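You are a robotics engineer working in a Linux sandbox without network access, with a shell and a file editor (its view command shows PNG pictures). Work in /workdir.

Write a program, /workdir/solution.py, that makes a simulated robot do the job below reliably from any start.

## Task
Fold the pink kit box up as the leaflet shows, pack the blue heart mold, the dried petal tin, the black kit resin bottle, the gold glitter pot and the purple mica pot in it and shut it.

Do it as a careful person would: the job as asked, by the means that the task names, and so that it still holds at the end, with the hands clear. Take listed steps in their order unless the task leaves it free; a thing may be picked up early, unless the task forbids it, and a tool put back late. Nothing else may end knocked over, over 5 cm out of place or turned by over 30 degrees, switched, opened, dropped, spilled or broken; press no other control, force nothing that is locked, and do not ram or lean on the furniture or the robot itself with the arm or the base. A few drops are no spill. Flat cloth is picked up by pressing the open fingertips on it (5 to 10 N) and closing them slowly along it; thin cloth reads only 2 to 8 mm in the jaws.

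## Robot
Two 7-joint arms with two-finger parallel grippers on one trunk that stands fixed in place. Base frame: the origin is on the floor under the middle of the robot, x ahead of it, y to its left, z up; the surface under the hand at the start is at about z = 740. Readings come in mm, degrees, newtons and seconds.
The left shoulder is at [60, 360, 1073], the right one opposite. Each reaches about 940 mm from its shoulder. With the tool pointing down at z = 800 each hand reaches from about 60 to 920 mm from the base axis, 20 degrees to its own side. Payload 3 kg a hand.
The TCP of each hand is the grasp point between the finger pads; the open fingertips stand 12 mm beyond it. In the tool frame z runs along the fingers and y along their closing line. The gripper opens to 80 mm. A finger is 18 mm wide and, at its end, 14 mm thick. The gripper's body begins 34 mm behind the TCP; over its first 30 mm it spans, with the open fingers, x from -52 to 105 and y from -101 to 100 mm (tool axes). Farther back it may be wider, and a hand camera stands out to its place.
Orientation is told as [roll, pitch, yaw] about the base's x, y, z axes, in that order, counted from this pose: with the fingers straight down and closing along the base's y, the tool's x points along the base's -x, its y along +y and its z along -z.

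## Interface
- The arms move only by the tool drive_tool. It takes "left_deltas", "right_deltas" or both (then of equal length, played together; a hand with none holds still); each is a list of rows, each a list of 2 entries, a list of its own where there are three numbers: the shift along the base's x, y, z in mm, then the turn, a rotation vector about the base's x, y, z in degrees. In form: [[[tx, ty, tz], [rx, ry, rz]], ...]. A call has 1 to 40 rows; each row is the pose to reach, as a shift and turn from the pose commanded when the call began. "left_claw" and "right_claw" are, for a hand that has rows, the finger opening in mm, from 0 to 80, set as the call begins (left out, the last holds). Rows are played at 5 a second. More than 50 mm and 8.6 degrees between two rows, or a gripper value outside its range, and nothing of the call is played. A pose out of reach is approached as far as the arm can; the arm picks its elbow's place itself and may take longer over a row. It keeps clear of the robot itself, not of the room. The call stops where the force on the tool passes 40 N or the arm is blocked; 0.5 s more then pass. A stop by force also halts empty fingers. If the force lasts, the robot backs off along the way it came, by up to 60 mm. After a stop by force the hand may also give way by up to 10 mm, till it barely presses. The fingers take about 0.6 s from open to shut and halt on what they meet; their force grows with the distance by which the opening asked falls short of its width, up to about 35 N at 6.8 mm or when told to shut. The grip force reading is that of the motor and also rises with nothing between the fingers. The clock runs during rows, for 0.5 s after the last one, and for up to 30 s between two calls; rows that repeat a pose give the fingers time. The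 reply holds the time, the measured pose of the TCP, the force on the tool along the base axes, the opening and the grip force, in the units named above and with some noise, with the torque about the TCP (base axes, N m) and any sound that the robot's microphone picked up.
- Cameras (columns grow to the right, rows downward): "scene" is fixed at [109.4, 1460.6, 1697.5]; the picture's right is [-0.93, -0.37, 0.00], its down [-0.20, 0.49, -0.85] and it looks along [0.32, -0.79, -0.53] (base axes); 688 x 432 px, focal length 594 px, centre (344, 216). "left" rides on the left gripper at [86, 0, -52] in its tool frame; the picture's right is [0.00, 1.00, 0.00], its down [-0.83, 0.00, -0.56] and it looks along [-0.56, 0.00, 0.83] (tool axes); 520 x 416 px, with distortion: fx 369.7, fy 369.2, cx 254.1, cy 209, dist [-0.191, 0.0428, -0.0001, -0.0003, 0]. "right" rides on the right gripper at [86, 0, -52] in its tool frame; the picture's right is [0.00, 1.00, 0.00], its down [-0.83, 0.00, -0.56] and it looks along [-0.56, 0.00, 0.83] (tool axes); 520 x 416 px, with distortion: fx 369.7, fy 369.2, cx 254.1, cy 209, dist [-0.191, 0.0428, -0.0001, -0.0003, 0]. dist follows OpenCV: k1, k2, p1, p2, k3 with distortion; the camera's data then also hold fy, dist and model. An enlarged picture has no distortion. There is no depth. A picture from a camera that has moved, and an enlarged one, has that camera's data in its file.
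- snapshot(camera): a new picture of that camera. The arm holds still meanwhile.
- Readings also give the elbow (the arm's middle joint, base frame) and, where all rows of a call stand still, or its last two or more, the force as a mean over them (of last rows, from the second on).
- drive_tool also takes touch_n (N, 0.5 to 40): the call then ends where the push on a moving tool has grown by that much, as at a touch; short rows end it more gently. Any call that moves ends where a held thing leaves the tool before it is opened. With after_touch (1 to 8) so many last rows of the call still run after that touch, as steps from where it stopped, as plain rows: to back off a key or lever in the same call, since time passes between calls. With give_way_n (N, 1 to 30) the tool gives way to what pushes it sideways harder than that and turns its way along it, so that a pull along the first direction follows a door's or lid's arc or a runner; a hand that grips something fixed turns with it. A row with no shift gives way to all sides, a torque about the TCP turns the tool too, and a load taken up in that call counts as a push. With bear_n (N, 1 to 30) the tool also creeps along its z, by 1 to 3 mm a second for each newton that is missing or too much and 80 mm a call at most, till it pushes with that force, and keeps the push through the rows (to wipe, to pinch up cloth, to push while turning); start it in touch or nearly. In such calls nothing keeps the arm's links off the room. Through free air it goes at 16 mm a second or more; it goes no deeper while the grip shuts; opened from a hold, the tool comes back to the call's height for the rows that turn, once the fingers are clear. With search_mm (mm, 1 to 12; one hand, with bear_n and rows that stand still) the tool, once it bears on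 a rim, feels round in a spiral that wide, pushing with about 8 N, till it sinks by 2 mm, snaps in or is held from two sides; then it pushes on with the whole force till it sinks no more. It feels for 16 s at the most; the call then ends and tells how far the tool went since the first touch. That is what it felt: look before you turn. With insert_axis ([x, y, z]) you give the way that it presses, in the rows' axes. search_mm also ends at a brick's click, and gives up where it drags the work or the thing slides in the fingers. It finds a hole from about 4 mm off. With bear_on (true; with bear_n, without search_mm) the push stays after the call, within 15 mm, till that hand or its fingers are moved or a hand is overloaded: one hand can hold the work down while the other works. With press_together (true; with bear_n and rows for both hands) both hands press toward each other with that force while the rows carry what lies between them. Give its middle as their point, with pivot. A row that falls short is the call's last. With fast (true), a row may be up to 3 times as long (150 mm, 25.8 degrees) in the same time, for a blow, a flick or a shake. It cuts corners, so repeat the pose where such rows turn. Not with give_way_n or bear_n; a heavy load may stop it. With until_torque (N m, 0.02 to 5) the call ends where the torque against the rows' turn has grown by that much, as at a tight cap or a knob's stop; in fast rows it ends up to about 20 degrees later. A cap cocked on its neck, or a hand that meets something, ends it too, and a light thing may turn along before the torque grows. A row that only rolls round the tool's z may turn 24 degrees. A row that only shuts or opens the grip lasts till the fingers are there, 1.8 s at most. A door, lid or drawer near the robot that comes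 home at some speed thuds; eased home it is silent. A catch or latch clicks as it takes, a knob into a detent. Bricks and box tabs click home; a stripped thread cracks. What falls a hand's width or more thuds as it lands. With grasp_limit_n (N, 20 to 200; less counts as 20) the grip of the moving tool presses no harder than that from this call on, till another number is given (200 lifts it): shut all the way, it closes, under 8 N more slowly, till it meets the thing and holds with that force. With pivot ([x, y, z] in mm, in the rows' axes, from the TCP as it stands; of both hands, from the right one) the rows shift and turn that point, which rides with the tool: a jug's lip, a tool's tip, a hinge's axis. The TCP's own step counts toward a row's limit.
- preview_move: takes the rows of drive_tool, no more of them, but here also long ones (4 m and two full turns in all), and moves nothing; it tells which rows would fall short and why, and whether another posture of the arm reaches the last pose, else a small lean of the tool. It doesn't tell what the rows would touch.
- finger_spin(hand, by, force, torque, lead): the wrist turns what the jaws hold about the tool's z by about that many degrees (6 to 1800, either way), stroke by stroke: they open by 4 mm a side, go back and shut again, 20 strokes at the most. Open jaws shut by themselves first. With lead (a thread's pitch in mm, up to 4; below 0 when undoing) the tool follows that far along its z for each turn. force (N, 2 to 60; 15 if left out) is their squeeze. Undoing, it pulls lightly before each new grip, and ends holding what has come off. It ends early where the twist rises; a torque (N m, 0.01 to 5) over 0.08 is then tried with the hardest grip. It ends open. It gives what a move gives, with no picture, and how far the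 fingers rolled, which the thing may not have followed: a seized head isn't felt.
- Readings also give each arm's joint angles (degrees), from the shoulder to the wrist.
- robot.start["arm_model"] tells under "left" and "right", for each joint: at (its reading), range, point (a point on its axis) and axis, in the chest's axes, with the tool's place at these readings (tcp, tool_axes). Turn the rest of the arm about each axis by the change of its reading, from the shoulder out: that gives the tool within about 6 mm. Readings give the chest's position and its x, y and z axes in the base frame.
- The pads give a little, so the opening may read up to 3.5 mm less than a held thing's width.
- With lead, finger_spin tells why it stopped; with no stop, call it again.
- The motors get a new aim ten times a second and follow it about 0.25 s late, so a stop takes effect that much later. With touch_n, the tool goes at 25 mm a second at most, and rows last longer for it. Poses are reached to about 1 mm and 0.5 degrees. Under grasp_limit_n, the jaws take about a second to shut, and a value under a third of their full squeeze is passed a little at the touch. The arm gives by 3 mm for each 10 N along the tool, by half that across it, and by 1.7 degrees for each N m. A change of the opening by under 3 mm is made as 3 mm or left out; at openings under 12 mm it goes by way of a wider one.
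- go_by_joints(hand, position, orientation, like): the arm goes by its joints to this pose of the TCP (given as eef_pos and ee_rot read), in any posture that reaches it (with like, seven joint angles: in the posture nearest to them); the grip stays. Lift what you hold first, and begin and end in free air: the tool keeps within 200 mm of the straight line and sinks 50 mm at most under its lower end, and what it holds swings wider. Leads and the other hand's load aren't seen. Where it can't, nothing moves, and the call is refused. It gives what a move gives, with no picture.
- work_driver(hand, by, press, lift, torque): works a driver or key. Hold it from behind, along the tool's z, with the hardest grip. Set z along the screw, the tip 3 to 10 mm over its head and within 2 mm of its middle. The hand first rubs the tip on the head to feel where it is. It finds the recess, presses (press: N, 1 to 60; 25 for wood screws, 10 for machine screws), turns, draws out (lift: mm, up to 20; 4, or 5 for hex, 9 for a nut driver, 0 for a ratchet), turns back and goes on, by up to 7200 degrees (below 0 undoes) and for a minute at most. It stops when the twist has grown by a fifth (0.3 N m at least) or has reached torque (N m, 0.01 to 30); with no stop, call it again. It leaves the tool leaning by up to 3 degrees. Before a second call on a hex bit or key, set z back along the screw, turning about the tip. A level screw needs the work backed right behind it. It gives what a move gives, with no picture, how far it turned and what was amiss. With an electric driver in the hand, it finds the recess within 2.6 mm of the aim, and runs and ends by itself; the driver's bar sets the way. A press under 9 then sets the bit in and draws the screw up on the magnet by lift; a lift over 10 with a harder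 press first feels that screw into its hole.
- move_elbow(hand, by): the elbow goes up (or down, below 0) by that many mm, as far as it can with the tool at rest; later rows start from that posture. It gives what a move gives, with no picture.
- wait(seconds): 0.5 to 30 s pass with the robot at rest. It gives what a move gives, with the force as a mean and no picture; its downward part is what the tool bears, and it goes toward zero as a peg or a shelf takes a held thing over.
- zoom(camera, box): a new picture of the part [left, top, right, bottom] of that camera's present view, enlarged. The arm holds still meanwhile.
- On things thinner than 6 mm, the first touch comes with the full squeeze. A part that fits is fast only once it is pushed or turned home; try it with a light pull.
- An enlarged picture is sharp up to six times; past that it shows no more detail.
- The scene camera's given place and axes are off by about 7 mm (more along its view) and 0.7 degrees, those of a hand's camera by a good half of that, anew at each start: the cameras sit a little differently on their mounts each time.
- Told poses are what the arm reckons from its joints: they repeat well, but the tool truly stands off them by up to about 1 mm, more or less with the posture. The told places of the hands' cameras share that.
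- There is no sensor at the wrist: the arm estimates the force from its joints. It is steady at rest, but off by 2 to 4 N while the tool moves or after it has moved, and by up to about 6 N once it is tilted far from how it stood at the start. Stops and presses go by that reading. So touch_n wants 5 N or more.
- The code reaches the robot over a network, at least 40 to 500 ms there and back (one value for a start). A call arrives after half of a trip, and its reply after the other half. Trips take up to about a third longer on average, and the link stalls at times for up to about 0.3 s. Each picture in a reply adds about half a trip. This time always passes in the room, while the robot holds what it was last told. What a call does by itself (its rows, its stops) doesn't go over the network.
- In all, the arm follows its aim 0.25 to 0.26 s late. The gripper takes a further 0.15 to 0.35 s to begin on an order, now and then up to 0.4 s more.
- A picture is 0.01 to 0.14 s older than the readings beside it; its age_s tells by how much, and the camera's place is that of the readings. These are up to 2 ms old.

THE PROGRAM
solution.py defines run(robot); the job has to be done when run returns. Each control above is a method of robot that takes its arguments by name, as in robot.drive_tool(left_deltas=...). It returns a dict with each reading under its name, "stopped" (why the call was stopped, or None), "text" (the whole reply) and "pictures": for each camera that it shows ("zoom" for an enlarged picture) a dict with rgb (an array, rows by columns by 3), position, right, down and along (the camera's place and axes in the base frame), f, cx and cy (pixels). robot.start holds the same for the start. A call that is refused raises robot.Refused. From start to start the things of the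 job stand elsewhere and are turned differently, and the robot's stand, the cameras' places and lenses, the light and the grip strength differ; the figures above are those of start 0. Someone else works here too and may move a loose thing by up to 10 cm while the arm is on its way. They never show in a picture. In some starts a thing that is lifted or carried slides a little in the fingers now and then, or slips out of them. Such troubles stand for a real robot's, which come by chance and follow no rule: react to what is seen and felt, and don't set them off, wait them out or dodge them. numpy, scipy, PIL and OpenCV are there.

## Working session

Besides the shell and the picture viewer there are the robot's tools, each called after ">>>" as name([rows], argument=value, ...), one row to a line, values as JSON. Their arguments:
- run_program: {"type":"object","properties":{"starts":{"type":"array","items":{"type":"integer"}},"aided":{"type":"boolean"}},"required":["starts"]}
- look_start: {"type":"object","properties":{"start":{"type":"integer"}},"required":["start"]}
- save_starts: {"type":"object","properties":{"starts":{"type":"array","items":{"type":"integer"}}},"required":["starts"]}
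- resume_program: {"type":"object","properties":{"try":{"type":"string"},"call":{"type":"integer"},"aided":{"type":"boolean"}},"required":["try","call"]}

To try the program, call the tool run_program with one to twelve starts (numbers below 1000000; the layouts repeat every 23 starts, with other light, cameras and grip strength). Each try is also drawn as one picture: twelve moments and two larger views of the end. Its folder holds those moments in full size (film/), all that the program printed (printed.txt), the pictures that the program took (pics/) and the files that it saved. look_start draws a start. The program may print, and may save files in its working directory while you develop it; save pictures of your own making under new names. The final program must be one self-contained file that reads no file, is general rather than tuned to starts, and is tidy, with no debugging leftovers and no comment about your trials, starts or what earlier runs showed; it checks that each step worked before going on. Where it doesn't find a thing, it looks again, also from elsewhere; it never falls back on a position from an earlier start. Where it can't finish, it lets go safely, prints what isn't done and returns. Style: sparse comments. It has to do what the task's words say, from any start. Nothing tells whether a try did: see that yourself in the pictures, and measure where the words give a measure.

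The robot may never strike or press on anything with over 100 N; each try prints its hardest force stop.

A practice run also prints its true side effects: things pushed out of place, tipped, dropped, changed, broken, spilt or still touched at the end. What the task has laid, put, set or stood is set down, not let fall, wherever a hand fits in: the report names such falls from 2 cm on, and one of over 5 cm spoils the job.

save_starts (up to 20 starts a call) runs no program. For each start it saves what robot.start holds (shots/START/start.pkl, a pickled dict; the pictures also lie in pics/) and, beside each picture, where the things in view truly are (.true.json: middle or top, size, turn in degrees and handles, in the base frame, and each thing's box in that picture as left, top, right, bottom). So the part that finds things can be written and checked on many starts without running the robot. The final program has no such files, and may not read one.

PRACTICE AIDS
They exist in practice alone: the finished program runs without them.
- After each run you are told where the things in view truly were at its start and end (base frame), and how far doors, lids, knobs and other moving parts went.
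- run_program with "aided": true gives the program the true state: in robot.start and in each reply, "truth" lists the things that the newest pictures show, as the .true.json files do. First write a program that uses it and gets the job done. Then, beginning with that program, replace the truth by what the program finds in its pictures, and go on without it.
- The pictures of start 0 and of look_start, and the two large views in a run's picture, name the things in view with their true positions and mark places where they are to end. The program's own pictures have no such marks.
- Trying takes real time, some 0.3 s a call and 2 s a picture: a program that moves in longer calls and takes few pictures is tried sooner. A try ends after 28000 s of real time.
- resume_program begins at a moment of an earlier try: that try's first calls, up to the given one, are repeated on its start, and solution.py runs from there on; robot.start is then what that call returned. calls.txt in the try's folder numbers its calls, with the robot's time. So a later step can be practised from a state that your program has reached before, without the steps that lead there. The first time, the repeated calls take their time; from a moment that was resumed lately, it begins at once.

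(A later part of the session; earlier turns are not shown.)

```bash
cd /workdir/src; cat d_job.py
```

```text
FOLDING_PLACE = Frame((595, 215, TABLE), -8)
PACKING_PLACE = Frame((598, 82, TABLE), -9)


class Job:
    def __init__(self, robot):
        self.arms = Arms(robot)
        self.eyes = Eyes(robot, self.arms)
        self.angle = self.eyes.angle
        self.attempt, self.gap, self.blocked, self.faults = 0, 90, [], []

    @property
    def box(self):
        return self.eyes.box

    def crease(self, hand, edge, length, start, top):
        """Lifts a panel by its cut edge and folds it over to `top`, while the other hand pins the card.
        edge(r, z) is the pose with the fingers' leading lower edge r outside the hinge, z above the table."""
        arms = self.arms
        floor, pressed = 3, length - 7.5 - 1.5 * self.attempt
        if start < 35:
            floor += arms.land(hand, edge(length + 7, 3))
        arms.pin(OTHER[hand], 25)

        def follow(points, **options):
            arms.go({hand: [edge(r, z + floor) for r, z in points]}, **options)

        def arc(radius, angles):
            return [((radius - a / 15) * cos(a), (radius - a / 15) * sin(a)) for a in angles]

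        def behind(angles):
            return [((length - 6) * cos(a) + 1.5 * sin(a) - 3, 1.5 + (length - 6) * sin(a) - 1.5 * cos(a))
                    for a in angles]

        # The edge creeps off the fingertips as it rises, so a second pass takes it from below.
        path = []
        if start < 10:
            follow(arc(pressed, (0, 0, 0, 0, 3, 10, 20, 30, 40)), step=4, hold=0)
            path = [(length + 8, 22), (length + 8, 6)]
        if start < 35:
            path += [(length + 4, 2), (pressed - 2, 2)] + arc(pressed - 2, (3, 8, 18, 33))
        path += arc(length - 9.5, (55,)) + arc(length - 6, (78,))
        follow(path + behind(a for a in (90, 105, 120, 135, 145, 155, 165, 175) if a <= top), step=4)
        if top > 160:
            arms.bear(hand, 14)
        follow(behind(a for a in (160, 140, 120, 100) if a < top) + [(10, length + 15)], step=12, hold=0)

    def raise_side(self, side, hand):
        box, k, start = self.box, SIGN[hand], self.angle(('side', side))

        def edge(r, z):
            return box.pose(side * (91.5 + FINGER + r), 58 * k, z, -90 * k, 0, 15 * k)

        self.arms.reach({hand: edge(60, 14 if start < 35 else 40),
                         OTHER[hand]: box.pose(-12 * side, -60 * k, 12, 0, 0, -15 * k)}, dict.fromkeys(HANDS, 0))
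        self.crease(hand, edge, 52, start, 175)

    def slide_by_side(self, hand, goal):
        arms, box, k = self.arms, self.box, SIGN[hand]

        def wall(frame, x):
            return frame.pose(x, 58 * k, 30, -90 * k, 0, 15 * k)

        arms.go({OTHER[hand]: moved(arms.aim[OTHER[hand]], Y * -90 * k)}, hold=0)
        arms.reach({hand: wall(box, -91.5 - 40 * cos(self.angle(('side', -1))))}, {hand: 50})
        arms.go({hand: wall(box, -91.5)}, {hand: 0}, step=2, hold=3)
        arms.go({hand: wall(goal, -91.5)}, step=8, swing=2)
        arms.grip(hand, 40)

    def fold_ear(self, side, hand):
        arms, box, k, gap = self.arms, self.box, SIGN[hand], 56

        def pad(x, y, z):
            return box.pose(side * (x + gap / 2), k * y, z, -90 * k, 0, 15 * k)

        arms.reach({hand: pad(150, 120, 13), OTHER[hand]: box.pose(0, -102 * k, 12, 0, 0, -15 * k)},
                   {hand: gap, OTHER[hand]: 0})
        arms.pin(OTHER[hand], 16)
        # Pushed low and far from its hinge, the ear does not tip the side wall over.
        sweep = [pad(91.5 - 47 * sin(a), 92 + 47 * cos(a), 12) for a in (-40, -20, 0, 20, 40, 60, 80)]
        arms.go({hand: sweep + [pad(46, 84, 16), pad(50, 68, 20), pad(53, 56, 21)]}, step=9)
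        # The outer finger backs the side wall while the inner one presses the ear against it.
        arms.go({hand: pad(84 - gap / 2, 56, 21)}, {hand: 19}, step=8, hold=3)
        arms.go({hand: [pad(50, 56, 21), pad(50, 80, 22), pad(50, 90, 40), pad(50, 95, 70)]}, {hand: gap},
                step=12, hold=0)

    def reach_front(self, pose, width):
        self.arms.reach({'left': self.box.pose(-21, 55, 14, -31, 3, 14), 'right': pose}, {'left': 0, 'right': width})

    def crease_inner_wall(self):
        arms, box, deeper = self.arms, self.box, 1.5 * self.attempt

        def edge(r, z, lean=0):
            return box.pose(20, -139.5 - r, z, 0, 0, -lean, FINGER)

        def behind(a, lean, r=46):
            return edge(r * cos(a) + 1.5 * sin(a) - 3, 1.5 + r * sin(a) - 1.5 * cos(a), lean)

        self.reach_front(edge(66.5, 13), 0)
        floor = arms.land('right', edge(64.5, 0))
        arms.pin('left')
        rise = [(50.5, 0)] * 4 + [(50.5, 2), (50, 10), (48.5, 20), (44.5, 30), (37.5, 38), (25.5, 42), (10.5, 45)]
        arms.go({'right': [edge(r - deeper, z + floor) for r, z in rise]}, step=3, hold=0)
        arms.go({'right': [behind(90, 5), behind(110, 10), behind(130, 14), behind(145, 15)]}, step=4, hold=2)
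        arms.go({'right': [behind(120, 12, 50), behind(100, 10, 55), edge(10.5, 70, 10)]}, step=12, hold=0)

    def roll_front(self):
        arms, box, start = self.arms, self.box, self.angle('front')

        def pinch(a):
            lean = 10 - a / 5
            return box.pose(20, -86.5 - 53 * cos(a) - 33 * sin(lean), 1.5 + 53 * sin(a) + 33 * cos(lean), 0, 0, -lean)

        def pad(out, z, lean, width):
            return box.pose(20, -86.5 - out, z, 0, 0, -lean, -width / 2)

        def push(a):
            return pad(44 * cos(a), 1.5 + 44 * sin(a), 38, 80)

        if start > 80:
            arms.reach({'right': box.pose(20, -77, 15)}, {'right': 44})
            return self.latch()
        arms.clicks = 0
        if start < 18:
            self.reach_front(pinch(0), 60)
            arms.pin('left')
            arms.grip('right', 0)
            arms.go({'right': [pinch(a) for a in (15, 30, 40, 50)]}, step=5)
        else:
            self.reach_front(pad(80, 60, 10, 80), 80)
            arms.pin('left')
        arms.go({'right': [pad(80, 60, 10, 80), pad(75, 25, 38, 80), pad(62, 13, 38, 80)]}, {'right': 80}, step=12)
        # The outer finger raises the front wall, no further than upright, where it would lever the ears;
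        # the inner one rolls the inner wall down.
        arms.go({'right': [pad(44, 13, 38, 80)] + [push(a) for a in (25, 40, 55, 70, 80, 85)]},
                step=4, swing=3, hold=2)
        for stage in (3.5, 45, 38, 42), (3.5, 33, 35, 42), (3, 26, 28, 36), (2.5, 22, 20, 30), (2, 20, 15, 24):
            arms.go({'right': pad(*stage)}, {'right': stage[3]}, step=8, swing=3, hold=2)
        arms.lift('left')
        arms.go({'left': moved(arms.aim['left'], vec(0, 90, 20))}, hold=0)
        arms.go({'right': pad(2, 14, 0, 24)}, step=3, swing=3, hold=0)
        self.latch()

    def latch(self):
        """Squeezes the double wall. Rocking walks the tabs over the floor; letting go while pushing down
        sets them in their slots, with a click each."""
        arms, box = self.arms, self.box
        for _ in range(5):
            arms.go({'right': box.pose(20, -79, 15)}, {'right': 0}, step=3, hold=2)
            for _ in range(3):
                if arms.width('right') < 10.5:
                    break
                arms.go({'right': [box.pose(20, -80, 15, 0, 0, lean) for lean in (8, -8, -8, 3)]}, swing=3)
            arms.go({'right': box.pose(20, -82, 10, 0, 0, 3)}, step=1.5, hold=2)
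            arms.grip('right', 15)
            if arms.clicks >= 2:
                break
        arms.grip('right', 36)

    def slide_by_front(self, goal):
        arms = self.arms
        arms.reach({'right': self.box.pose(20, -83, 20)}, {'right': 40})
        arms.grip('right', 0)
        arms.go({'right': goal.pose(20, -83, 20)}, step=10, swing=2)
        arms.grip('right', 40)

    def crease_on_lid(self, edge, length, start, top):
        self.arms.reach({'left': edge(length + 8, 14 if start < 35 else 36),
                         'right': self.box.pose(0, 178, 14, 90, 0, -20)}, dict.fromkeys(HANDS, 0))
        self.crease('left', edge, length, start, top)

    def crease_wing(self, side):
        box = self.box
        self.crease_on_lid(lambda r, z: box.pose(side * (87 + FINGER + r), 258, z, -90, 0, 17),
                           44, self.angle(('wing', side)), 175)

    def crease_flap(self):
        """The flap keeps much of its spring: that is what holds the lid shut."""
        box = self.box
        self.crease_on_lid(lambda r, z: box.pose(0, 309.5 + r, z, -90), 44.5, self.angle('flap'), 105)

    def raise_back(self):
        arms, box = self.arms, self.box

        def flap(a, out=0):
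            lean = 25 - 0.72 * a
            return box.pose(0, 86.5 + 211.5 * cos(a) + 24 * sin(lean) + out, 1.5 + 211.5 * sin(a) + 24 * cos(lean),
                            0, 0, lean)

        arms.reach({'left': flap(0, 5), 'right': box.pose(-25, -83, 33, 0, -27)}, {'left': 70, 'right': 40})
        arms.go({'left': flap(0)}, dict.fromkeys(HANDS, 0), step=3, hold=3)
        arms.go({'left': [flap(a) for a in (10, 20, 30, 45, 60, 75, 85, 93, 93, 80, 65, 52)]}, step=12, swing=4)
        arms.go(claws={'left': 60, 'right': 40}, hold=3)
        arms.go({h: moved(arms.aim[h], Z * 60) for h in HANDS}, hold=0)

    def room(self, good, frame, opening):
        """How far the fingers, so wide open at that frame, stay from the other goods and the box's walls."""
        tips = np.array([frame.point(x, side * (opening / 2 + y)) for x in (-9, 0, 9) for side in (-1, 1)
                         for y in (0, FINGER)])
        x, y = abs(self.box.local(tips)[:, :2]).T
        walls = abs(np.maximum(x - 91.5, y - 85)) - 12
        between_ears = (x < 20) & (self.box.local(tips)[:, 1] > 0)
        return min(walls[~between_ears].min(initial=99), self.spacing(good, tips))

    def spacing(self, good, points):
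        others = [(other, frame) for other, frame in self.eyes.goods.items() if other is not good] + self.blocked
        return min((other.distance(frame, points).min() for other, frame in others), default=99)

    def stowed(self, good, frame):
        """Whether the good would lie in the box, clear of where the lid's wings and flap come down."""
        x, y, _ = self.box.local(good.rim(frame)).T
        return abs(x).max() < 80 and y.min() > -70 and y.max() < 79

    def packed(self, good):
        return good in self.eyes.goods and self.stowed(good, self.eyes.goods[good])

    def grasp(self, good):
        """The frame and the opening with which the fingers have room to take the good."""
        place = self.eyes.goods[good]
        options = [(Frame(place.origin, wrap(place.yaw + angle - 40) + 40), good.width + spare)
                   for angle in good.grasp_turns() for spare in (24, 14, 8)]
        return max((option for option in options if -65 < option[0].yaw < 145),
                   key=lambda option: min(self.room(good, *option), 5) + option[1] / 10 - abs(option[0].yaw) / 60)

    def slot(self, good):
        """The good's own place in the box or, if something lies in the way there, the nearest free one."""
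        x, y, yaw = good.slot
        shifts = sorted(((dx, dy) for dx in range(-120, 121, 4) for dy in range(-120, 121, 4)
                         if abs(x + dx) < 62 and abs(y + dy) < 62), key=np.linalg.norm)
        for dx, dy in shifts:
            for heading in yaw, 90 - yaw:
                frame = Frame(self.box.point(x + dx, y + dy, FLOOR), self.box.yaw + heading)
                if (self.stowed(good, frame) and self.spacing(good, good.rim(frame)) > 2.5
                        and self.room(good, frame, good.width + 7) > 1):
                    return frame
        return Frame(self.box.point(x, y, FLOOR), self.box.yaw + yaw)

    def pick(self, good):
        """Returns the frame at which the good was gripped, or None."""
        arms, eyes = self.arms, self.eyes
        for height, reach, among in (115, 120, GOODS), (max(42, TABLE + 66 - eyes.goods[good].origin[2]), 24, [good]):
            frame, opening = self.grasp(good)
            over = frame.pose(0, 0, height)
            arms.go({'right': [at_least(arms.aim['right'], over[0][2]), over]}, {'right': opening}, step=40, hold=2)
            if not eyes.look_at(good, reach, among):
                return None
        frame, opening = self.grasp(good)
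        arms.go({'right': frame.pose(0, 0, 30)}, {'right': opening}, step=12, hold=0)
        if not arms.go({'right': frame.pose(0, 0, 8)}, step=5, touch_n=9):
            if abs(arms.grip('right', 0, grasp_limit_n=28) - good.width) < 5:
                return frame
            arms.grip('right', opening)
        return None

    def set_down(self, frame, good):
        """Carries the good to that frame and lets it go if it stands at the right height there.
        Returns whether the hand is empty."""
        arms, high = self.arms, TABLE + 92
        above = [at_least(arms.aim['right'], high), at_least(frame.pose(0, 0, 8), high)]
        if not arms.go({'right': above}, carrying=True):
            arms.go({'right': frame.pose(0, 0, 5.5)}, step=4, touch_n=8, carrying=True)
        if arms.width('right') < good.width - 8:
            return True
        if arms.pose('right')[0][2] > frame.pose(0, 0, 19)[0][2]:
            return False
        arms.grip('right', arms.width('right') + 8)
        return True

    def pack(self, good):
        if good not in self.eyes.goods and not self.eyes.search(good, self.attempt % 5):
            return
        taken = self.pick(good)
        self.eyes.goods.pop(good, None)
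        if taken:
            slot, empty = self.slot(good), False
            with suppress(Jam):
                empty = self.set_down(slot, good)
            if not empty:
                self.blocked += [(good, slot)] * self.attempt
                if not self.set_down(taken, good):
                    self.let_go()

    def shut(self):
        arms, box = self.arms, self.box

        def on_lid(back, lid, along, lean):
            """The front finger on the lid's outer face, that far from its hinge."""
            total = back + lid
            off = 1.5 + FINGER * max(0, sin(total + lean))
            y = 86.5 + 53.2 * cos(back) + along * cos(total) + off * sin(total)
            z = 1.5 + 53.2 * sin(back) + along * sin(total) - off * cos(total)
            return box.pose(0, y, z, 0, 0, lean, -40)

        def astride(gap):
            """The rear finger on the back wall, the front one on the lid."""
            leans = np.arange(0, 80, 0.1)
            clear = np.minimum(*[(2 - span * cos(leans)) * sin(gap) + (span * sin(leans) - 12.7) * cos(gap)
                                 for span in (80, 80 + FINGER)])
            return box.pose(0, 88.5, 42, 0, 0, leans[np.argmax(clear > 1.5)], 40)

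        def before(y, z, lean=40):
            return box.pose(0, y, z, 90, 0, -lean)

        if self.gap < 25:
            arms.reach({'left': astride(self.gap + 8)}, {'left': 80})
        else:
            back, lid = self.angle('back'), self.angle('lid')
            under = moved(on_lid(back, lid, 140, 50), box.axes @ vec(0, 60, 0))
            arms.go({'left': [at_least(moved(arms.aim['left'], Y * 60), TABLE + 230), at_least(under, TABLE + 230)]},
                    step=45, swing=8, hold=0)
            arms.reach({'left': under, 'right': before(-99, 35, 30)}, {'left': 80, 'right': 0})
            # The back wall has to stand before the lid comes down, or the wings land on the ears. So the
            # finger draws the lid outward as it raises it, and then pushes it over from near its hinge.
            arms.go({'left': [on_lid(back, lid, 140, 50), on_lid(45, 20, 140, 50), on_lid(60, 22, 138, 50),
                              on_lid(80, 26, 135, 48)]}, step=10, swing=4, hold=0)
            arms.go({'left': [on_lid(78, 28, 95, 44), on_lid(78, 28, 55, 42)]}, step=10, swing=4, hold=0)
            arms.go({'left': on_lid(86, 38, 58, 42)}, step=6, swing=3, hold=0)
            arms.go({'left': [on_lid(88, 47, 62, 46), astride(37)]}, step=5, swing=3)
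            arms.go({'right': [before(-130, 60), before(-135, 105)]})
            arms.go({'left': [astride(28), astride(19)]}, step=6, swing=3)
            arms.go({'right': [before(-105, 98), before(-95, 87), before(-85, 78), before(-76, 72)]}, step=5, hold=2)
            arms.go({'left': astride(11)}, step=4, swing=2)
            arms.go({'right': [before(-100, 80), before(-150, 130)]}, step=15)
        arms.go({'left': [astride(5), astride(-1)]}, step=3, swing=2, hold=2)
        arms.go({'left': moved(astride(10), box.axes @ vec(0, 10, 10))}, step=20, hold=0)

    def check_lid(self):
        self.gap = self.eyes.lid_gap()
        if self.gap >= 25:
            self.eyes.track(60, {'back': 35, 'lid': 35, 'flap': 54}, distance=380)

    def let_go(self):
        """Loosens what the hands grip, so that they can be lifted without it."""
        widths = {hand: self.arms.width(hand) for hand in HANDS}
        claws = {hand: min(80, width + 22) for hand, width in widths.items() if 1 < width < 70}
        if claws:
            self.arms.go(claws=claws, hold=3)

    def until(self, what, done, step, look, attempts=4):
        """Repeats a step, with a look after it, until it is done."""
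        for self.attempt in range(attempts):
            if done():
                return
            try:
                step()
            except Jam as jam:
                print(f'Stopped while {what}: {jam}')
                self.let_go()
            look()
        if not done():
            raise GiveUp(what)

    def fold(self, what, step, folds, least, y=0):
        """Does a step that should leave the hinges at `folds`, until the first of them is past `least`."""
        self.until(what, lambda: self.angle(next(iter(folds))) > least, step, partial(self.eyes.track, y, folds))

    def slide(self, step, goal, y=0):
        def there():
            return np.linalg.norm(self.box.origin - goal.origin) < 15 and abs(self.box.yaw - goal.yaw) < 4

        self.until('moving the box', there, partial(step, goal), partial(self.eyes.track, y, place=goal))

    def fold_side(self, side, hand):
        folds = {('side', side): 88, ('ear', side, -1): -38, ('ear', side, 1): -38}
        self.fold('raising a side wall', partial(self.raise_side, side, hand), folds, 76)

    def fold_up(self):
        eyes = self.eyes
        eyes.find_blank()
        hand = 'left' if self.box.yaw < 5 else 'right'
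        self.fold_side(-1, hand)
        self.slide(partial(self.slide_by_side, hand), FOLDING_PLACE)
        self.fold_side(1, 'left')
        for hand in HANDS:
            for side in 1, -1:
                self.fold('folding an ear in', partial(self.fold_ear, side, hand), {('ear', side, SIGN[hand]): 82}, 70)
        self.until('creasing the inner wall', lambda: self.angle('top') + self.angle('inner') > 50,
                   self.crease_inner_wall, partial(eyes.track, -30, {'top': 66, 'inner': 7}))
        rolled = {'front': 89.5, 'top': 83, 'inner': 96, ('ear', -1, -1): 90, ('ear', 1, -1): 90}
        try:
            self.until('latching the inner wall', lambda: self.angle('front') > 80 and self.arms.clicks >= 2,
                       self.roll_front, partial(eyes.track, 0, rolled))
        except GiveUp as failure:
            if self.angle('front') < 80:
                raise
            self.faults.append(f'{failure}: it stands, but its tabs were not heard to click')
        eyes.fix({**rolled, ('side', -1): 89, ('side', 1): 89})
        for side in 1, -1:
            self.slide(self.slide_by_front, PACKING_PLACE, 130)
            self.fold('folding a wing', partial(self.crease_wing, side), {('wing', side): 95}, 85, 130)
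        self.slide(self.slide_by_front, PACKING_PLACE, 130)
        self.fold('folding the flap', self.crease_flap, {'flap': 57}, 38, 130)
        self.until('raising the back wall', lambda: self.angle('back') + self.angle('lid') > 12, self.raise_back,
                   partial(eyes.track, 60, {'back': 20, 'lid': 12, 'flap': 47}, distance=360))

    def pack_all(self):
        self.arms.withdraw({'left': self.box.pose(-60, 330, 230, 0, 0, 10)})
        for last_round in False, True:
            for good in GOODS:
                try:
                    self.until(f'packing the {good.name}', partial(self.packed, good), partial(self.pack, good),
                               self.eyes.look_into_box, 2 if last_round else 5)
                except GiveUp as failure:
                    self.faults += [str(failure)] * last_round

    def shut_up(self):
        self.eyes.track(60, distance=360)
        self.until('shutting the lid', lambda: self.gap < 3, self.shut, self.check_lid)


def run(robot):
    job = Job(robot)
    try:
        job.fold_up()
        job.pack_all()
        job.shut_up()
    except (GiveUp, Jam) as failure:
        job.faults.append(f'{failure}, and all that follows it')
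        with suppress(Jam):
            job.let_go()
            job.arms.lift(*HANDS, height=TABLE + 200)
    for fault in job.faults:
        print('Not done:', fault)
```

```bash
cd /workdir/src; cat b_model.py
```

```text
def blank():
    """The panels of the flat blank, parents first: name, parent, point on the hinge, way outward, outline."""

    def both_ways(*half):
        return [*half, *[(-x, y) for x, y in half[::-1]]]

    def flipped(outline, x, y=1):
        return [(x * px, y * py) for px, py in outline]

    side = [(91.5, -83), (143.5, -83), (143.5, 83), (91.5, 83)]
    ear = [(94, 83), (141.5, 83), (141.5, 123), (131.5, 143), (94, 143)]
    wing = [(87, 294), (130.8, 277), (130.8, 194), (121.7, 175.5), (112.7, 162.4), (103.6, 152.3), (95, 147.5), (87, 145.7)]
    panels = [
        ('floor', None, (0, 0), X, both_ways((91.5, -86.5), (91.5, 86.5))),
        ('front', 'floor', (0, -86.5), -Y, both_ways((91.5, -86.5), (91.5, -139.5))),
        ('top', 'front', (0, -139.5), -Y, both_ways((88, -139.5), (88, -146.2))),
        ('inner', 'top', (0, -146.2), -Y, both_ways((88, -146.2), (85.5, -197), (68, -197), (68, -200), (33, -200),
                                                    (33, -197))),
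        ('back', 'floor', (0, 86.5), Y, both_ways((90, 86.5), (90, 139.7))),
        ('lid', 'back', (0, 139.7), Y, both_ways((87, 139.7), (87, 300.5))),
        ('flap', 'lid', (0, 300.5), Y, both_ways((81.5, 300.5), (70, 344.8)))]
    for s in -1, 1:
        panels.append((('side', s), 'floor', (91.5 * s, 0), X * s, flipped(side, s)))
        panels += [(('ear', s, e), ('side', s), (0, 83 * e), Y * e, flipped(ear, s, e)) for e in (-1, 1)]
        panels.append((('wing', s), 'lid', (87 * s, 0), X * s, flipped(wing, s)))
    return panels


class Card:
    """The box as hinged panels. A state holds x, y and yaw of the box, then the fold of each hinge."""

    def __init__(self):
        names, parents, hinges, outward, outlines = zip(*blank())
        self.index = {name: i + 2 for i, name in enumerate(names) if i}
        self.parents = [p and names.index(p) for p in parents]
        self.hinges, self.hinge_axes = np.c_[hinges, np.zeros(len(names))], np.cross(outward, Z)
        self.bounds = np.zeros((len(names), 3, 8))
        samples = []
        for i, outline in enumerate(outlines):
            corners = np.float32(outline)
            hull = cv2.convexHull(corners)[:, 0]
            for j, (start, _, out) in enumerate(self.edges(hull)):
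                self.bounds[i, :, j] = *out, -out @ start
            for start, end, out in self.edges(corners):
                count = int(np.linalg.norm(end - start) / 6)
                samples += [(i, *(start + (end - start) * (k + 0.5) / count), 0, *out, 0) for k in range(count)]
        samples = np.array(samples)
        self.panel, self.points, self.out = samples[:, 0].astype(int), samples[:, 1:4], samples[:, 4:]
        self.cut = ~self.within(np.repeat((self.points + self.out)[None], len(names), 0)).any(0)

    @staticmethod
    def edges(corners):
        way = np.sign(cv2.contourArea(corners, oriented=True))
        return [(a, b, way * unit(vec(b[1] - a[1], a[0] - b[0]))) for a, b in zip(corners, np.roll(corners, -1, 0))]

    def within(self, points):
        return (points[..., :2] @ self.bounds[:, :2] + self.bounds[:, 2:] <= 0).all(-1)

    def place(self, state):
        """Rotation and shift of each panel's middle plane."""
        turns, shifts = [turn(Z, state[2])], [vec(state[0], state[1], TABLE + 1.5)]
        for parent, hinge, axis, fold in zip(self.parents[1:], self.hinges[1:], self.hinge_axes[1:], state[3:]):
            turns.append(turns[parent] @ turn(axis, fold))
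            shifts.append(shifts[parent] + (turns[parent] - turns[-1]) @ hinge)
        return np.array(turns), np.array(shifts)

    def spots(self, state, ids, flat):
        turns, shifts = self.place(state)
        return np.einsum('nij,nj->ni', turns[self.panel[ids]], flat) + shifts[self.panel[ids]]

    def outline(self, state, picture):
        """The edge samples at which the picture should change from pink to something else."""
        turns, shifts = self.place(state)
        eye, own = picture.camera()[0], turns[self.panel]
        eyes = np.einsum('pji,pj->pi', turns, eye - shifts)
        facing = np.sign(eyes[self.panel, 2:]) * Z * 1.5

        def world(flat):
            return np.einsum('nij,nj->ni', own, flat) + shifts[self.panel]

        def hits(flat):
            """How far along the lines of sight to these points they first meet another panel."""
            rays = (world(flat) - eye) @ turns
            far = -eyes[:, 2:] / np.where(rays[..., 2] == 0, 1e-9, rays[..., 2])
            met = self.within(eyes[:, None] + far[..., None] * rays) & (far > 0)
            met[self.panel, np.arange(len(flat))] = False
            return np.where(met, far, np.inf).min(0)

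        flat = self.points + facing
        at = picture.project(world(flat))
        along = picture.project(world(flat + np.cross(self.out, Z))) - at
        inward = picture.project(world(flat - 3 * self.out)) - at
        normal = unit(along[:, ::-1] * (1, -1) + 1e-9)
        depth = (normal * inward).sum(1)
        normal *= -np.sign(depth)[:, None]
        cut_face = ((picture.project(world(flat - 2 * facing)) - at) * normal).sum(1)
        beyond = hits(self.points + 4 * self.out)
        seen = picture.shows(at) & (abs(depth) > 0.6) & (hits(flat - 3 * self.out) > 1) & (beyond > 0.99)
        ids = np.flatnonzero(seen & (np.isinf(beyond) | self.cut & (cut_face > 1.3)))
        return Outline(ids, flat[ids], at[ids], normal[ids], np.minimum(np.linalg.norm(along[ids], axis=1), 1))


Outline = namedtuple('Outline', 'ids flat at normal weight')


class Picture:
    """A hand camera's picture. `mount` is that camera's shift and turn off its told place."""

    def __init__(self, data, mount):
        self.data, self.mount, self.rgb = data, mount, data['rgb'].astype(np.float32)
        red, green, blue = cv2.split(self.rgb)
        pink = red + blue - 2 * green
        # Overexposure and glare make the card pale, but leave it brighter than the table.
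        blown = np.clip((red - 245) / 8, 0, 1) * np.clip((blue - 190) / 20, 0, 1)
        pink += blown * np.maximum(0, 0.17 * green - pink) + 0.2 * np.clip(blue - 130, 0, 70)
        self.pink = {scale: cv2.GaussianBlur(pink, (0, 0), 0.8 * scale) for scale in (1, 2, 4, 7)}

    def camera(self):
        axes = np.c_[self.data['right'], self.data['down'], self.data['along']]
        return self.data['position'] + axes @ self.mount[:3], axes @ from_rotvec(self.mount[3:])

    def project(self, points):
        position, axes = self.camera()
        local = (points - position) @ axes
        flat = np.clip(local[..., :2] / np.maximum(local[..., 2:], 1), -2, 2)
        square = (flat ** 2).sum(-1, keepdims=True)
        k1, k2 = self.data['dist'][:2]
        focal, centre = (self.data['f'], self.data['fy']), (self.data['cx'] - 0.5, self.data['cy'] - 0.5)
        return flat * (1 + square * (k1 + k2 * square)) * focal + centre

    def shows(self, at):
        """Whether the pixels lie in the picture and clear of the open fingers."""
        x, y = at[..., 0] / self.rgb.shape[1] - 0.5, at[..., 1] / self.rgb.shape[0] - 0.5
        return (abs(x) < 0.49) & (abs(y) < 0.49) & ~((abs(x + 0.01) > 0.2) & (y > 0.22))

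    @staticmethod
    def read(image, at):
        return cv2.remap(image, np.float32(at).reshape(-1, *at.shape[-2:]), None, cv2.INTER_LINEAR,
                         borderMode=cv2.BORDER_REPLICATE).reshape(*at.shape[:-1], *image.shape[2:])

    def contrast(self, at, normal, scale):
        """From 0 to 1, how clearly the pink ends at these pixels."""
        step = self.read(self.pink[scale], at - normal * 1.6 * scale) - self.read(self.pink[scale], at + normal * 1.4 * scale)
        return np.clip(step / 16 - 0.15, 0, 1)


class Fit:
    """Fits the card to pictures."""

    def __init__(self, card, pictures, state):
        self.card, self.pictures, self.state = card, pictures, np.array(state, float)

    def outlines(self, state):
        outlines = [(picture, self.card.outline(state, picture)) for picture in self.pictures]
        return [(picture, outline) for picture, outline in outlines if len(outline.ids)]

    def evidence(self, state, scale=1):
        """For each panel, how much of its outline should be seen and how much of that is."""
        count = len(self.card.parents)
        due, found = np.zeros(count), np.zeros(count)
        for picture, outline in self.outlines(state):
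            panel = self.card.panel[outline.ids]
            due += np.bincount(panel, outline.weight, count)
            found += np.bincount(panel, outline.weight * picture.contrast(outline.at, outline.normal, scale), count)
        return due, found

    def score(self, state, scale=1):
        due, found = self.evidence(state, scale)
        return (found ** 2 / (due + 2) - 0.1 * due).sum()

    def quality(self):
        due, found = self.evidence(self.state, 2)
        return found.sum() / (due.sum() + 10)

    def search_place(self, reach, turning, scale):
        """Tries the box at all places within that reach and turn."""
        steps = np.arange(-reach, reach + 1, 1.6 * scale)
        shifts = np.stack(np.meshgrid(steps, steps, [0]), -1).reshape(-1, 1, 3)
        yaws = np.arange(-turning, turning + 0.1, 0.45 * scale)
        scores, centre = np.zeros((len(yaws), len(shifts))), vec(*self.state[:2], 0)
        for picture, outline in self.outlines(self.state):
            few = slice(None, None, 1 + scale // 2)
            spots = self.card.spots(self.state, outline.ids[few], outline.flat[few]) - centre
            for i, yaw in enumerate(yaws):
                at = picture.project(spots @ turn(Z, yaw).T + centre + shifts)
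                normal = outline.normal[few] @ turn(Z, -yaw)[:2, :2].T
                scores[i] += (picture.contrast(at, normal, scale) * picture.shows(at)) @ outline.weight[few]
        i, j = np.unravel_index(scores.argmax(), scores.shape)
        self.state[:3] += shifts[j, 0] + Z * yaws[i]

    def scan(self, way, angles, scale=2):
        """Tries folds of the first hinge in `way`; the others follow it by their given shares."""
        change = np.zeros(len(self.state))
        change[[self.card.index[name] for name in way]] = list(way.values())
        steps = np.r_[0, angles - self.state[self.card.index[next(iter(way))]]]
        scores = [self.score(self.state + change * step, scale) - 0.01 * abs(step) for step in steps]
        self.state += change * steps[np.argmax(scores)]

    def settle(self, moved, loose):
        """Searches the folds of the moved hinges, and of loose ones whose panels are not where they were."""
        for _ in range(2):
            for name in loose:
                due, found = np.array(self.evidence(self.state, 2))[:, self.card.index[name] - 2]
                if name in moved or due > 5 and found < 0.4 * due:
                    self.scan({name: 1}, np.arange(-70 if 'ear' in name else 0, 125, 2.5))
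                    if name == 'back':
                        self.scan({'back': 1, 'lid': -1}, np.arange(0, 90, 2.5))
            self.refine([name for name in loose if self.state[self.card.index[name]]])

    def refine(self, hinges=(), mounts=(), scales=(2, 2, 1, 1)):
        """Moves the box, the named hinges and the given camera mounts onto the nearest edges."""
        slots = [(self.state, i) for i in (0, 1, 2, *[self.card.index[name] for name in hinges])]
        slots += [(mount, i) for mount in mounts for i in range(6)]
        spread = vec(20, 20, 10, *[3] * len(hinges), *[3, 3, 3, 0.35, 0.35, 0.35] * len(mounts))
        for scale in scales:
            matches = [(p, o, *self.nearest_edges(p, o, scale)) for p, o in self.outlines(self.state)]
            if not matches:
                return

            def misses():
                return np.concatenate([((p.project(self.card.spots(self.state, o.ids, o.flat)) - o.at) * o.normal).sum(1)
                                       - offset for p, o, offset, _ in matches])

            miss, slopes = misses(), []
            for values, i in slots:
                values[i] += 0.05
                slopes.append((misses() - miss) / 0.05)
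                values[i] -= 0.05
            slopes, trust = np.array(slopes).T, np.concatenate([o.weight * sure for _, o, _, sure in matches])
            drift = vec(*[0 if values is self.state else values[i] for values, i in slots])
            change = np.zeros(len(slots))
            for soft in 3, 1.5, 0.8, 0.8:
                weighted = slopes.T * (trust / (1 + ((miss + slopes @ change) / (soft * scale)) ** 2))
                change = np.linalg.solve(weighted @ slopes + np.diag(spread ** -2.0), -weighted @ miss - drift / spread ** 2)
            for (values, i), step in zip(slots, change):
                values[i] += step

    @staticmethod
    def nearest_edges(picture, outline, scale):
        """How far out along its normal each sample meets the end of the pink, and how sure that is."""
        across = np.arange(-5, 5.1, 0.5) * scale
        tangent = outline.normal[:, ::-1] * (1, -1)
        lines = outline.at[:, None] + across[:, None] * outline.normal[:, None]
        profile = np.mean([picture.read(picture.pink[scale], lines + k * tangent[:, None]) for k in (-2, 0, 2)], 0)
        fall = profile[:, :-4] - profile[:, 4:]
        across = across[2:-2]
        best = (fall * np.exp(-(across / (4 * scale)) ** 2))[:, 1:-1].argmax(1) + 1
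        before, peak, after = (fall[np.arange(len(best)), best + k] for k in (-1, 0, 1))
        between = np.clip((after - before) / np.maximum(2 * (2 * peak - before - after), 1e-3), -1, 1)
        return across[best] + between * 0.5 * scale, np.clip(peak / 10 - 0.4, 0, 1)
```

```bash
cd /workdir/src; cat c_goods.py c_eyes.py
```

```text
def rectangle(length, width, middle=0):
    return middle + vec(1, -1, -1, 1) * length / 2 + 1j * vec(1, 1, -1, -1) * width / 2


class Good:
    """A thing to pack. Its x runs along its length and the fingers close along its y; `slot` is its x, y and
    yaw in the box. `marks` are outlines on its top, as complex corners, each with a weight: above 0 where the
    inside is brighter, below 0 where it is darker, 0 where it may be either."""

    def __init__(self, name, size, slot, marks, colour=None):
        self.name, self.slot, self.colour = name, slot, colour
        self.length, self.width, self.height = size
        self.marks = []
        for corners, weight in marks:
            for a, b in zip(corners, np.roll(corners, -1)):
                count = max(1, int(abs(b - a) / 4))
                self.marks += [(a + (b - a) * (k + 0.5) / count, 1j * (b - a) / abs(b - a), weight) for k in range(count)]

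    def grasp_turns(self):
        return range(0, 360, 15 if self.colour else 90 if self.length == self.width else 180)

    def rim(self, frame):
        if self.colour:
            return np.array([frame.point(cos(a) * self.width / 2, sin(a) * self.width / 2) for a in range(0, 360, 30)])
        return np.array([frame.point(x * self.length / 2, y * self.width / 2) for x in (-1, 0, 1) for y in (-1, 0, 1)])

    def distance(self, frame, points):
        """Level distance of points from the good when it stands at that frame."""
        radius = self.width / 2 if self.colour else 3
        over = abs(frame.local(points)[..., :2]) - vec(self.length, self.width) / 2 + radius
        return np.linalg.norm(np.maximum(over, 0), axis=-1) + np.minimum(over.max(-1), 0) - radius


HEART = np.array([6, 10.5 + 5j, 9.5 + 12j, 3 + 16j, -5 + 13j, -18, -5 - 13j, 3 - 16j, 9.5 - 12j, 10.5 - 5j])
POT = [(rectangle(13, 27), 2), (18.9 * np.exp(2j * np.pi * np.arange(20) / 20), 0)]
GOODS = [
    Good('blue heart mold', (48, 48, 18), (-29, -37, 90), [(rectangle(47, 47), 1.5), (HEART, 0)]),
    Good('dried petal tin', (62, 40, 18), (37, -32, 90), [(rectangle(25, 29), 0), (rectangle(61, 39.5), 0)]),
    Good('black kit resin bottle', (72, 30, 20), (-43, 30, 90), [(rectangle(32, 22, -8.5), 1), (rectangle(19, 14.5, 24), 1)]),
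    Good('gold glitter pot', (40, 40, 22), (38, 25, 90), POT, 'gold'),
    Good('purple mica pot', (40, 40, 22), (-2, 47, 0), POT, 'purple')]


def match(picture, good, centre, reach, cell, yaws):
    """Scores the good's marks at the places round `centre`, level with it: places, best yaws, scores."""
    count, margin = int(reach / cell), int(42 / cell)
    line = np.arange(-count - margin, count + margin + 1) * cell
    places = centre + np.stack(np.meshgrid(line, line, [0]), -1)[:, :, 0]
    at = picture.project(places)
    light = np.log(picture.read(cv2.GaussianBlur(picture.rgb, (0, 0), 0.2 + cell / 3), at) + 20)
    down, across = np.gradient(cv2.GaussianBlur(light, (0, 0), 0.8 / cell), cell, axis=(0, 1))
    slopes = ((across + 1j * down) * picture.shows(at)[..., None]).astype(np.complex64)
    bluer = 1.7 * slopes[..., 2] - 0.7 * slopes[..., 0]
    slope = bluer / np.sqrt(abs(bluer) ** 2 + 0.03 ** 2)
    either = (slopes ** 2).mean(2) / ((abs(slopes) ** 2).mean(2) + 0.02 ** 2)
    size = 2 * count + 1
    scores = np.zeros((len(yaws), size, size), np.float32)
    for score, spin in zip(scores, np.exp(1j * np.radians(yaws))):
        for point, inward, weight in good.marks:
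            i, j = margin + round((point * spin).imag / cell), margin + round((point * spin).real / cell)
            way = np.conj(inward * spin)
            image, factor = (slope, way * weight) if weight else (either, way ** 2)
            score += (image[i:i + size, j:j + size] * complex(factor)).real
    total = sum(abs(weight) or 1 for _, _, weight in good.marks)
    return places[margin:-margin, margin:-margin], yaws[scores.argmax(0)], scores.max(0) / total


def side_colour(picture, good, top):
    """From -1 to 1, whether a pot's side shows the good's own colour or the other pot's."""
    toward = picture.camera()[0] - top
    angles = np.degrees(np.arctan2(toward[1], toward[0])) + np.arange(-50, 51, 10)
    side = [top + vec(18 * cos(a), 18 * sin(a), -depth) for a in angles for depth in (12, 16, 20)]
    red, green, blue = picture.read(picture.rgb, picture.project(np.array(side))).T + 5
    share = np.mean((blue < 0.5 * green) & (red < 1.7 * green)) - np.mean((blue > 1.35 * green) & (blue > red))
    return np.clip(3 * share * (1 if good.colour == 'gold' else -1), -1, 1)


def spot_goods(picture, centre, reach, goods=GOODS):
    """The goods that the picture shows within reach of `centre`, taken to stand level with it.
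    Gives for each its score and the frame of its foot."""
    sightings = []
    for good in goods:
        places, yaws, scores = match(picture, good, centre + Z * good.height, reach, 2, np.arange(0, 360, 6))
        for _ in range(5):
            best = np.unravel_index(scores.argmax(), scores.shape)
            near, turned, fine = match(picture, good, places[best], 3, 0.5, yaws[best] + np.arange(-6, 7))
            k = np.unravel_index(fine.argmax(), fine.shape)
            doubt = 0.25 - 0.2 * side_colour(picture, good, near[k]) if good.colour else 0
            sightings.append((fine[k] - doubt, good, Frame(near[k] - Z * good.height, turned[k])))
            scores[np.linalg.norm(places - places[best], axis=-1) < 14] = 0
    found = {}
    for score, good, frame in sorted(sightings, key=lambda sighting: -sighting[0]):
        if score > 0.62 and good not in found and all(g.distance(f, frame.origin) > 8 for g, (_, f) in found.items()):
            found[good] = score, frame
    return found


CAMERA, SIGHT = vec(86, 0, -52), unit(vec(-0.56, 0, 0.83))
BOARD, FLOOR = 8.0, 3.0  # thickness of the goods' board and of the box's floor


def view(target, yaw, distance, pitch=0):
    """The tool pose whose camera looks at the target from that distance."""
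    axes = turn(Z, yaw) @ turn(Y, pitch) @ TOOL_DOWN
    return target - axes @ (SIGHT * distance + CAMERA), axes


def box_views(centre, distance):
    """Two views that stand apart along x as well as y, so that no edge is ambiguous in both."""
    return {'left': view(centre + vec(30, 95, 0), -85, distance), 'right': view(centre - Y * 95, 30, distance)}


class Eyes:
    """Keeps track of the box and the goods with the hand cameras."""

    def __init__(self, robot, arms):
        self.robot, self.arms, self.card = robot, arms, Card()
        self.mounts = {hand: np.zeros(6) for hand in HANDS}
        self.state, self.loose, self.goods = None, list(self.card.index), {}

    @property
    def box(self):
        return Frame((*self.state[:2], TABLE), self.state[2])

    def angle(self, name):
        return self.state[self.card.index[name]]

    def fix(self, folds):
        """Takes these hinges to be locked at the given folds."""
        for name, angle in folds.items():
            self.state[self.card.index[name]] = angle
        self.loose = [name for name in self.loose if name not in folds]

    def picture(self, hand):
        return Picture(self.robot.snapshot(camera=hand)['pictures'][hand], self.mounts[hand])

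    def shoot(self, views):
        self.arms.withdraw(views)
        return [self.picture(hand) for hand in views]

    def find_blank(self):
        """Searches the table for the flat blank, and calibrates the camera mounts on it."""
        for x, y in (650, 180), (650, 180), (680, 0), (720, 300):
            centre = vec(x, y, TABLE)
            pictures = self.shoot({h: view(centre + Y * 110 * SIGN[h], -20 * SIGN[h], 480) for h in HANDS})
            fit = Fit(self.card, pictures, np.r_[x, y, np.zeros(1 + len(self.card.index))])
            fit.search_place(170, 55, 7)
            fit.search_place(16, 4, 2)
            fit.refine(mounts=self.mounts.values(), scales=(4, 2, 2))
            if fit.quality() > 0.5:
                centre = vec(*fit.state[:2], TABLE)
                pictures += self.shoot({'left': view(centre + vec(20, 190, 0), 0, 300),
                                        'right': view(centre - Y * 100, 100, 300)})
                pictures += self.shoot(box_views(centre, 320))
                fit.refine(mounts=self.mounts.values(), scales=(4, 2, 2, 1, 1))
                if all(Fit(self.card, [picture], fit.state).quality() > 0.45 for picture in pictures):
                    self.state = fit.state
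                    return
            for mount in self.mounts.values():
                mount[:] = 0
        raise GiveUp('finding the flat box')

    def track(self, y=0, folds=None, place=None, distance=320):
        """Measures the box anew, round the line y of its frame. `folds` and `place` are what the last step
        should have brought about; they are weighed against its having changed nothing."""
        folds, hoped = folds or {}, self.state.copy()
        hoped[[self.card.index[name] for name in folds]] = list(folds.values())
        if place:
            hoped[:3] = *place.origin[:2], place.yaw
        for distance, search in (distance, (20, 5, 4)), (460, (130, 35, 7)), (520, (200, 50, 7)):
            pictures = self.shoot(box_views(Frame((*hoped[:2], TABLE), hoped[2]).point(0, y), distance))
            fits = [Fit(self.card, pictures, state) for state in (hoped, self.state)]
            for fit in fits:
                fit.search_place(*search)
                fit.refine(scales=(4, 4, 2))
                fit.settle(folds, self.loose)
            fit = max(fits, key=lambda fit: fit.score(fit.state, 2))
            if fit.quality() > 0.55:
                self.state = fit.state
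                return
        raise GiveUp('finding the box')

    def lid_gap(self):
        """The angle by which the lid stands ajar: where the print on it agrees between the two cameras."""
        pictures = self.shoot(box_views(self.box.origin, 420))
        face = np.stack(np.meshgrid(np.arange(-70, 71), np.arange(160, 291), [-1.5]), -1)[:, :, 0]
        state, back, lid = self.state.copy(), self.card.index['back'], self.card.index['lid']

        def agreement(gap):
            state[[back, lid]] = 90, 90 - gap
            rotation, shift = (part[lid - 2] for part in self.card.place(state))
            prints = [p.read(p.rgb[..., 1], p.project(face @ rotation.T + shift)) for p in pictures]
            a, b = (np.tanh((cv2.GaussianBlur(p, (0, 0), 1.5) - cv2.GaussianBlur(p, (0, 0), 6)) / 8) for p in prints)
            return (cv2.matchTemplate(a, b[4:-4, 4:-4], cv2.TM_CCOEFF_NORMED) - 0.03 * np.hypot(*np.mgrid[-4:5, -4:5])).max()

        best, gap = max((agreement(gap), gap) for gap in np.arange(-4, 25, 0.5))
        return gap if best > 0.35 else 90

    def inside(self, point):
        return (abs(self.box.local(point)[:2]) < 90).all()

    def level(self, picture, good, frame):
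        """The height of what the good stands on: the box's floor, the grey board or the brown table."""
        if self.inside(frame.origin):
            return TABLE + FLOOR
        ring = (good.rim(frame) - frame.origin) * 1.25
        before = frame.origin + ring[ring @ (picture.camera()[0] - frame.origin) > 0]
        red, _, blue = picture.read(picture.rgb, picture.project(before)).T
        return TABLE + BOARD if np.percentile(red / (blue + 1), 30) < 1.45 else TABLE

    def spot(self, picture, centre, reach, among=GOODS):
        seen = spot_goods(picture, centre, reach, among)
        for good, (score, frame) in list(seen.items()):
            level, eye = self.level(picture, good, frame), picture.camera()[0] - Z * good.height
            if level != centre[2]:
                foot = frame.origin + (frame.origin - eye) * (level - centre[2]) / (centre[2] - eye[2])
                seen[good] = spot_goods(picture, vec(*foot[:2], level), 6, [good]).get(good, seen[good])
        return seen

    def look_into_box(self):
        """Measures the box from the right hand and notes which goods lie in it."""
        for _ in range(2):
            picture, = self.shoot({'right': view(self.box.origin, self.box.yaw, 290, 12)})
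            fit = Fit(self.card, [picture], self.state)
            fit.search_place(12, 4, 2)
            fit.refine()
            if fit.quality() > 0.55:
                self.state = fit.state
                break
            self.track()
        self.goods = {good: frame for good, frame in self.goods.items() if not self.inside(frame.origin)}
        for good, (score, frame) in spot_goods(picture, self.box.point(0, 0, FLOOR), 90).items():
            if self.inside(frame.origin) and (score > 0.7 or good not in self.goods):
                self.goods[good] = frame

    def search(self, good, first=0):
        """Scans the table until it sees the good; returns whether it did."""
        spots = [(680, -150), (620, -270), (780, -200), (790, 20), (580, -110)]
        for x, y in spots[first:] + spots[:first]:
            centre = vec(x, y, TABLE + BOARD)
            picture, = self.shoot({'right': view(centre, 0, 360, 15)})
            for other, (score, frame) in self.spot(picture, centre, 200).items():
                if other not in self.goods or score > 0.75 and not self.inside(self.goods[other].origin):
                    self.goods[other] = frame
            if good in self.goods:
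                return True
        return False

    def look_at(self, good, reach, among=GOODS):
        """Measures the good anew from where the hand stands; returns whether it is still within that reach."""
        seen = self.spot(self.picture('right'), self.goods.pop(good).origin, reach, among)
        self.goods.update({g: frame for g, (score, frame) in seen.items() if score > (0.68 if g is good else 0.8)})
        return good in self.goods
```

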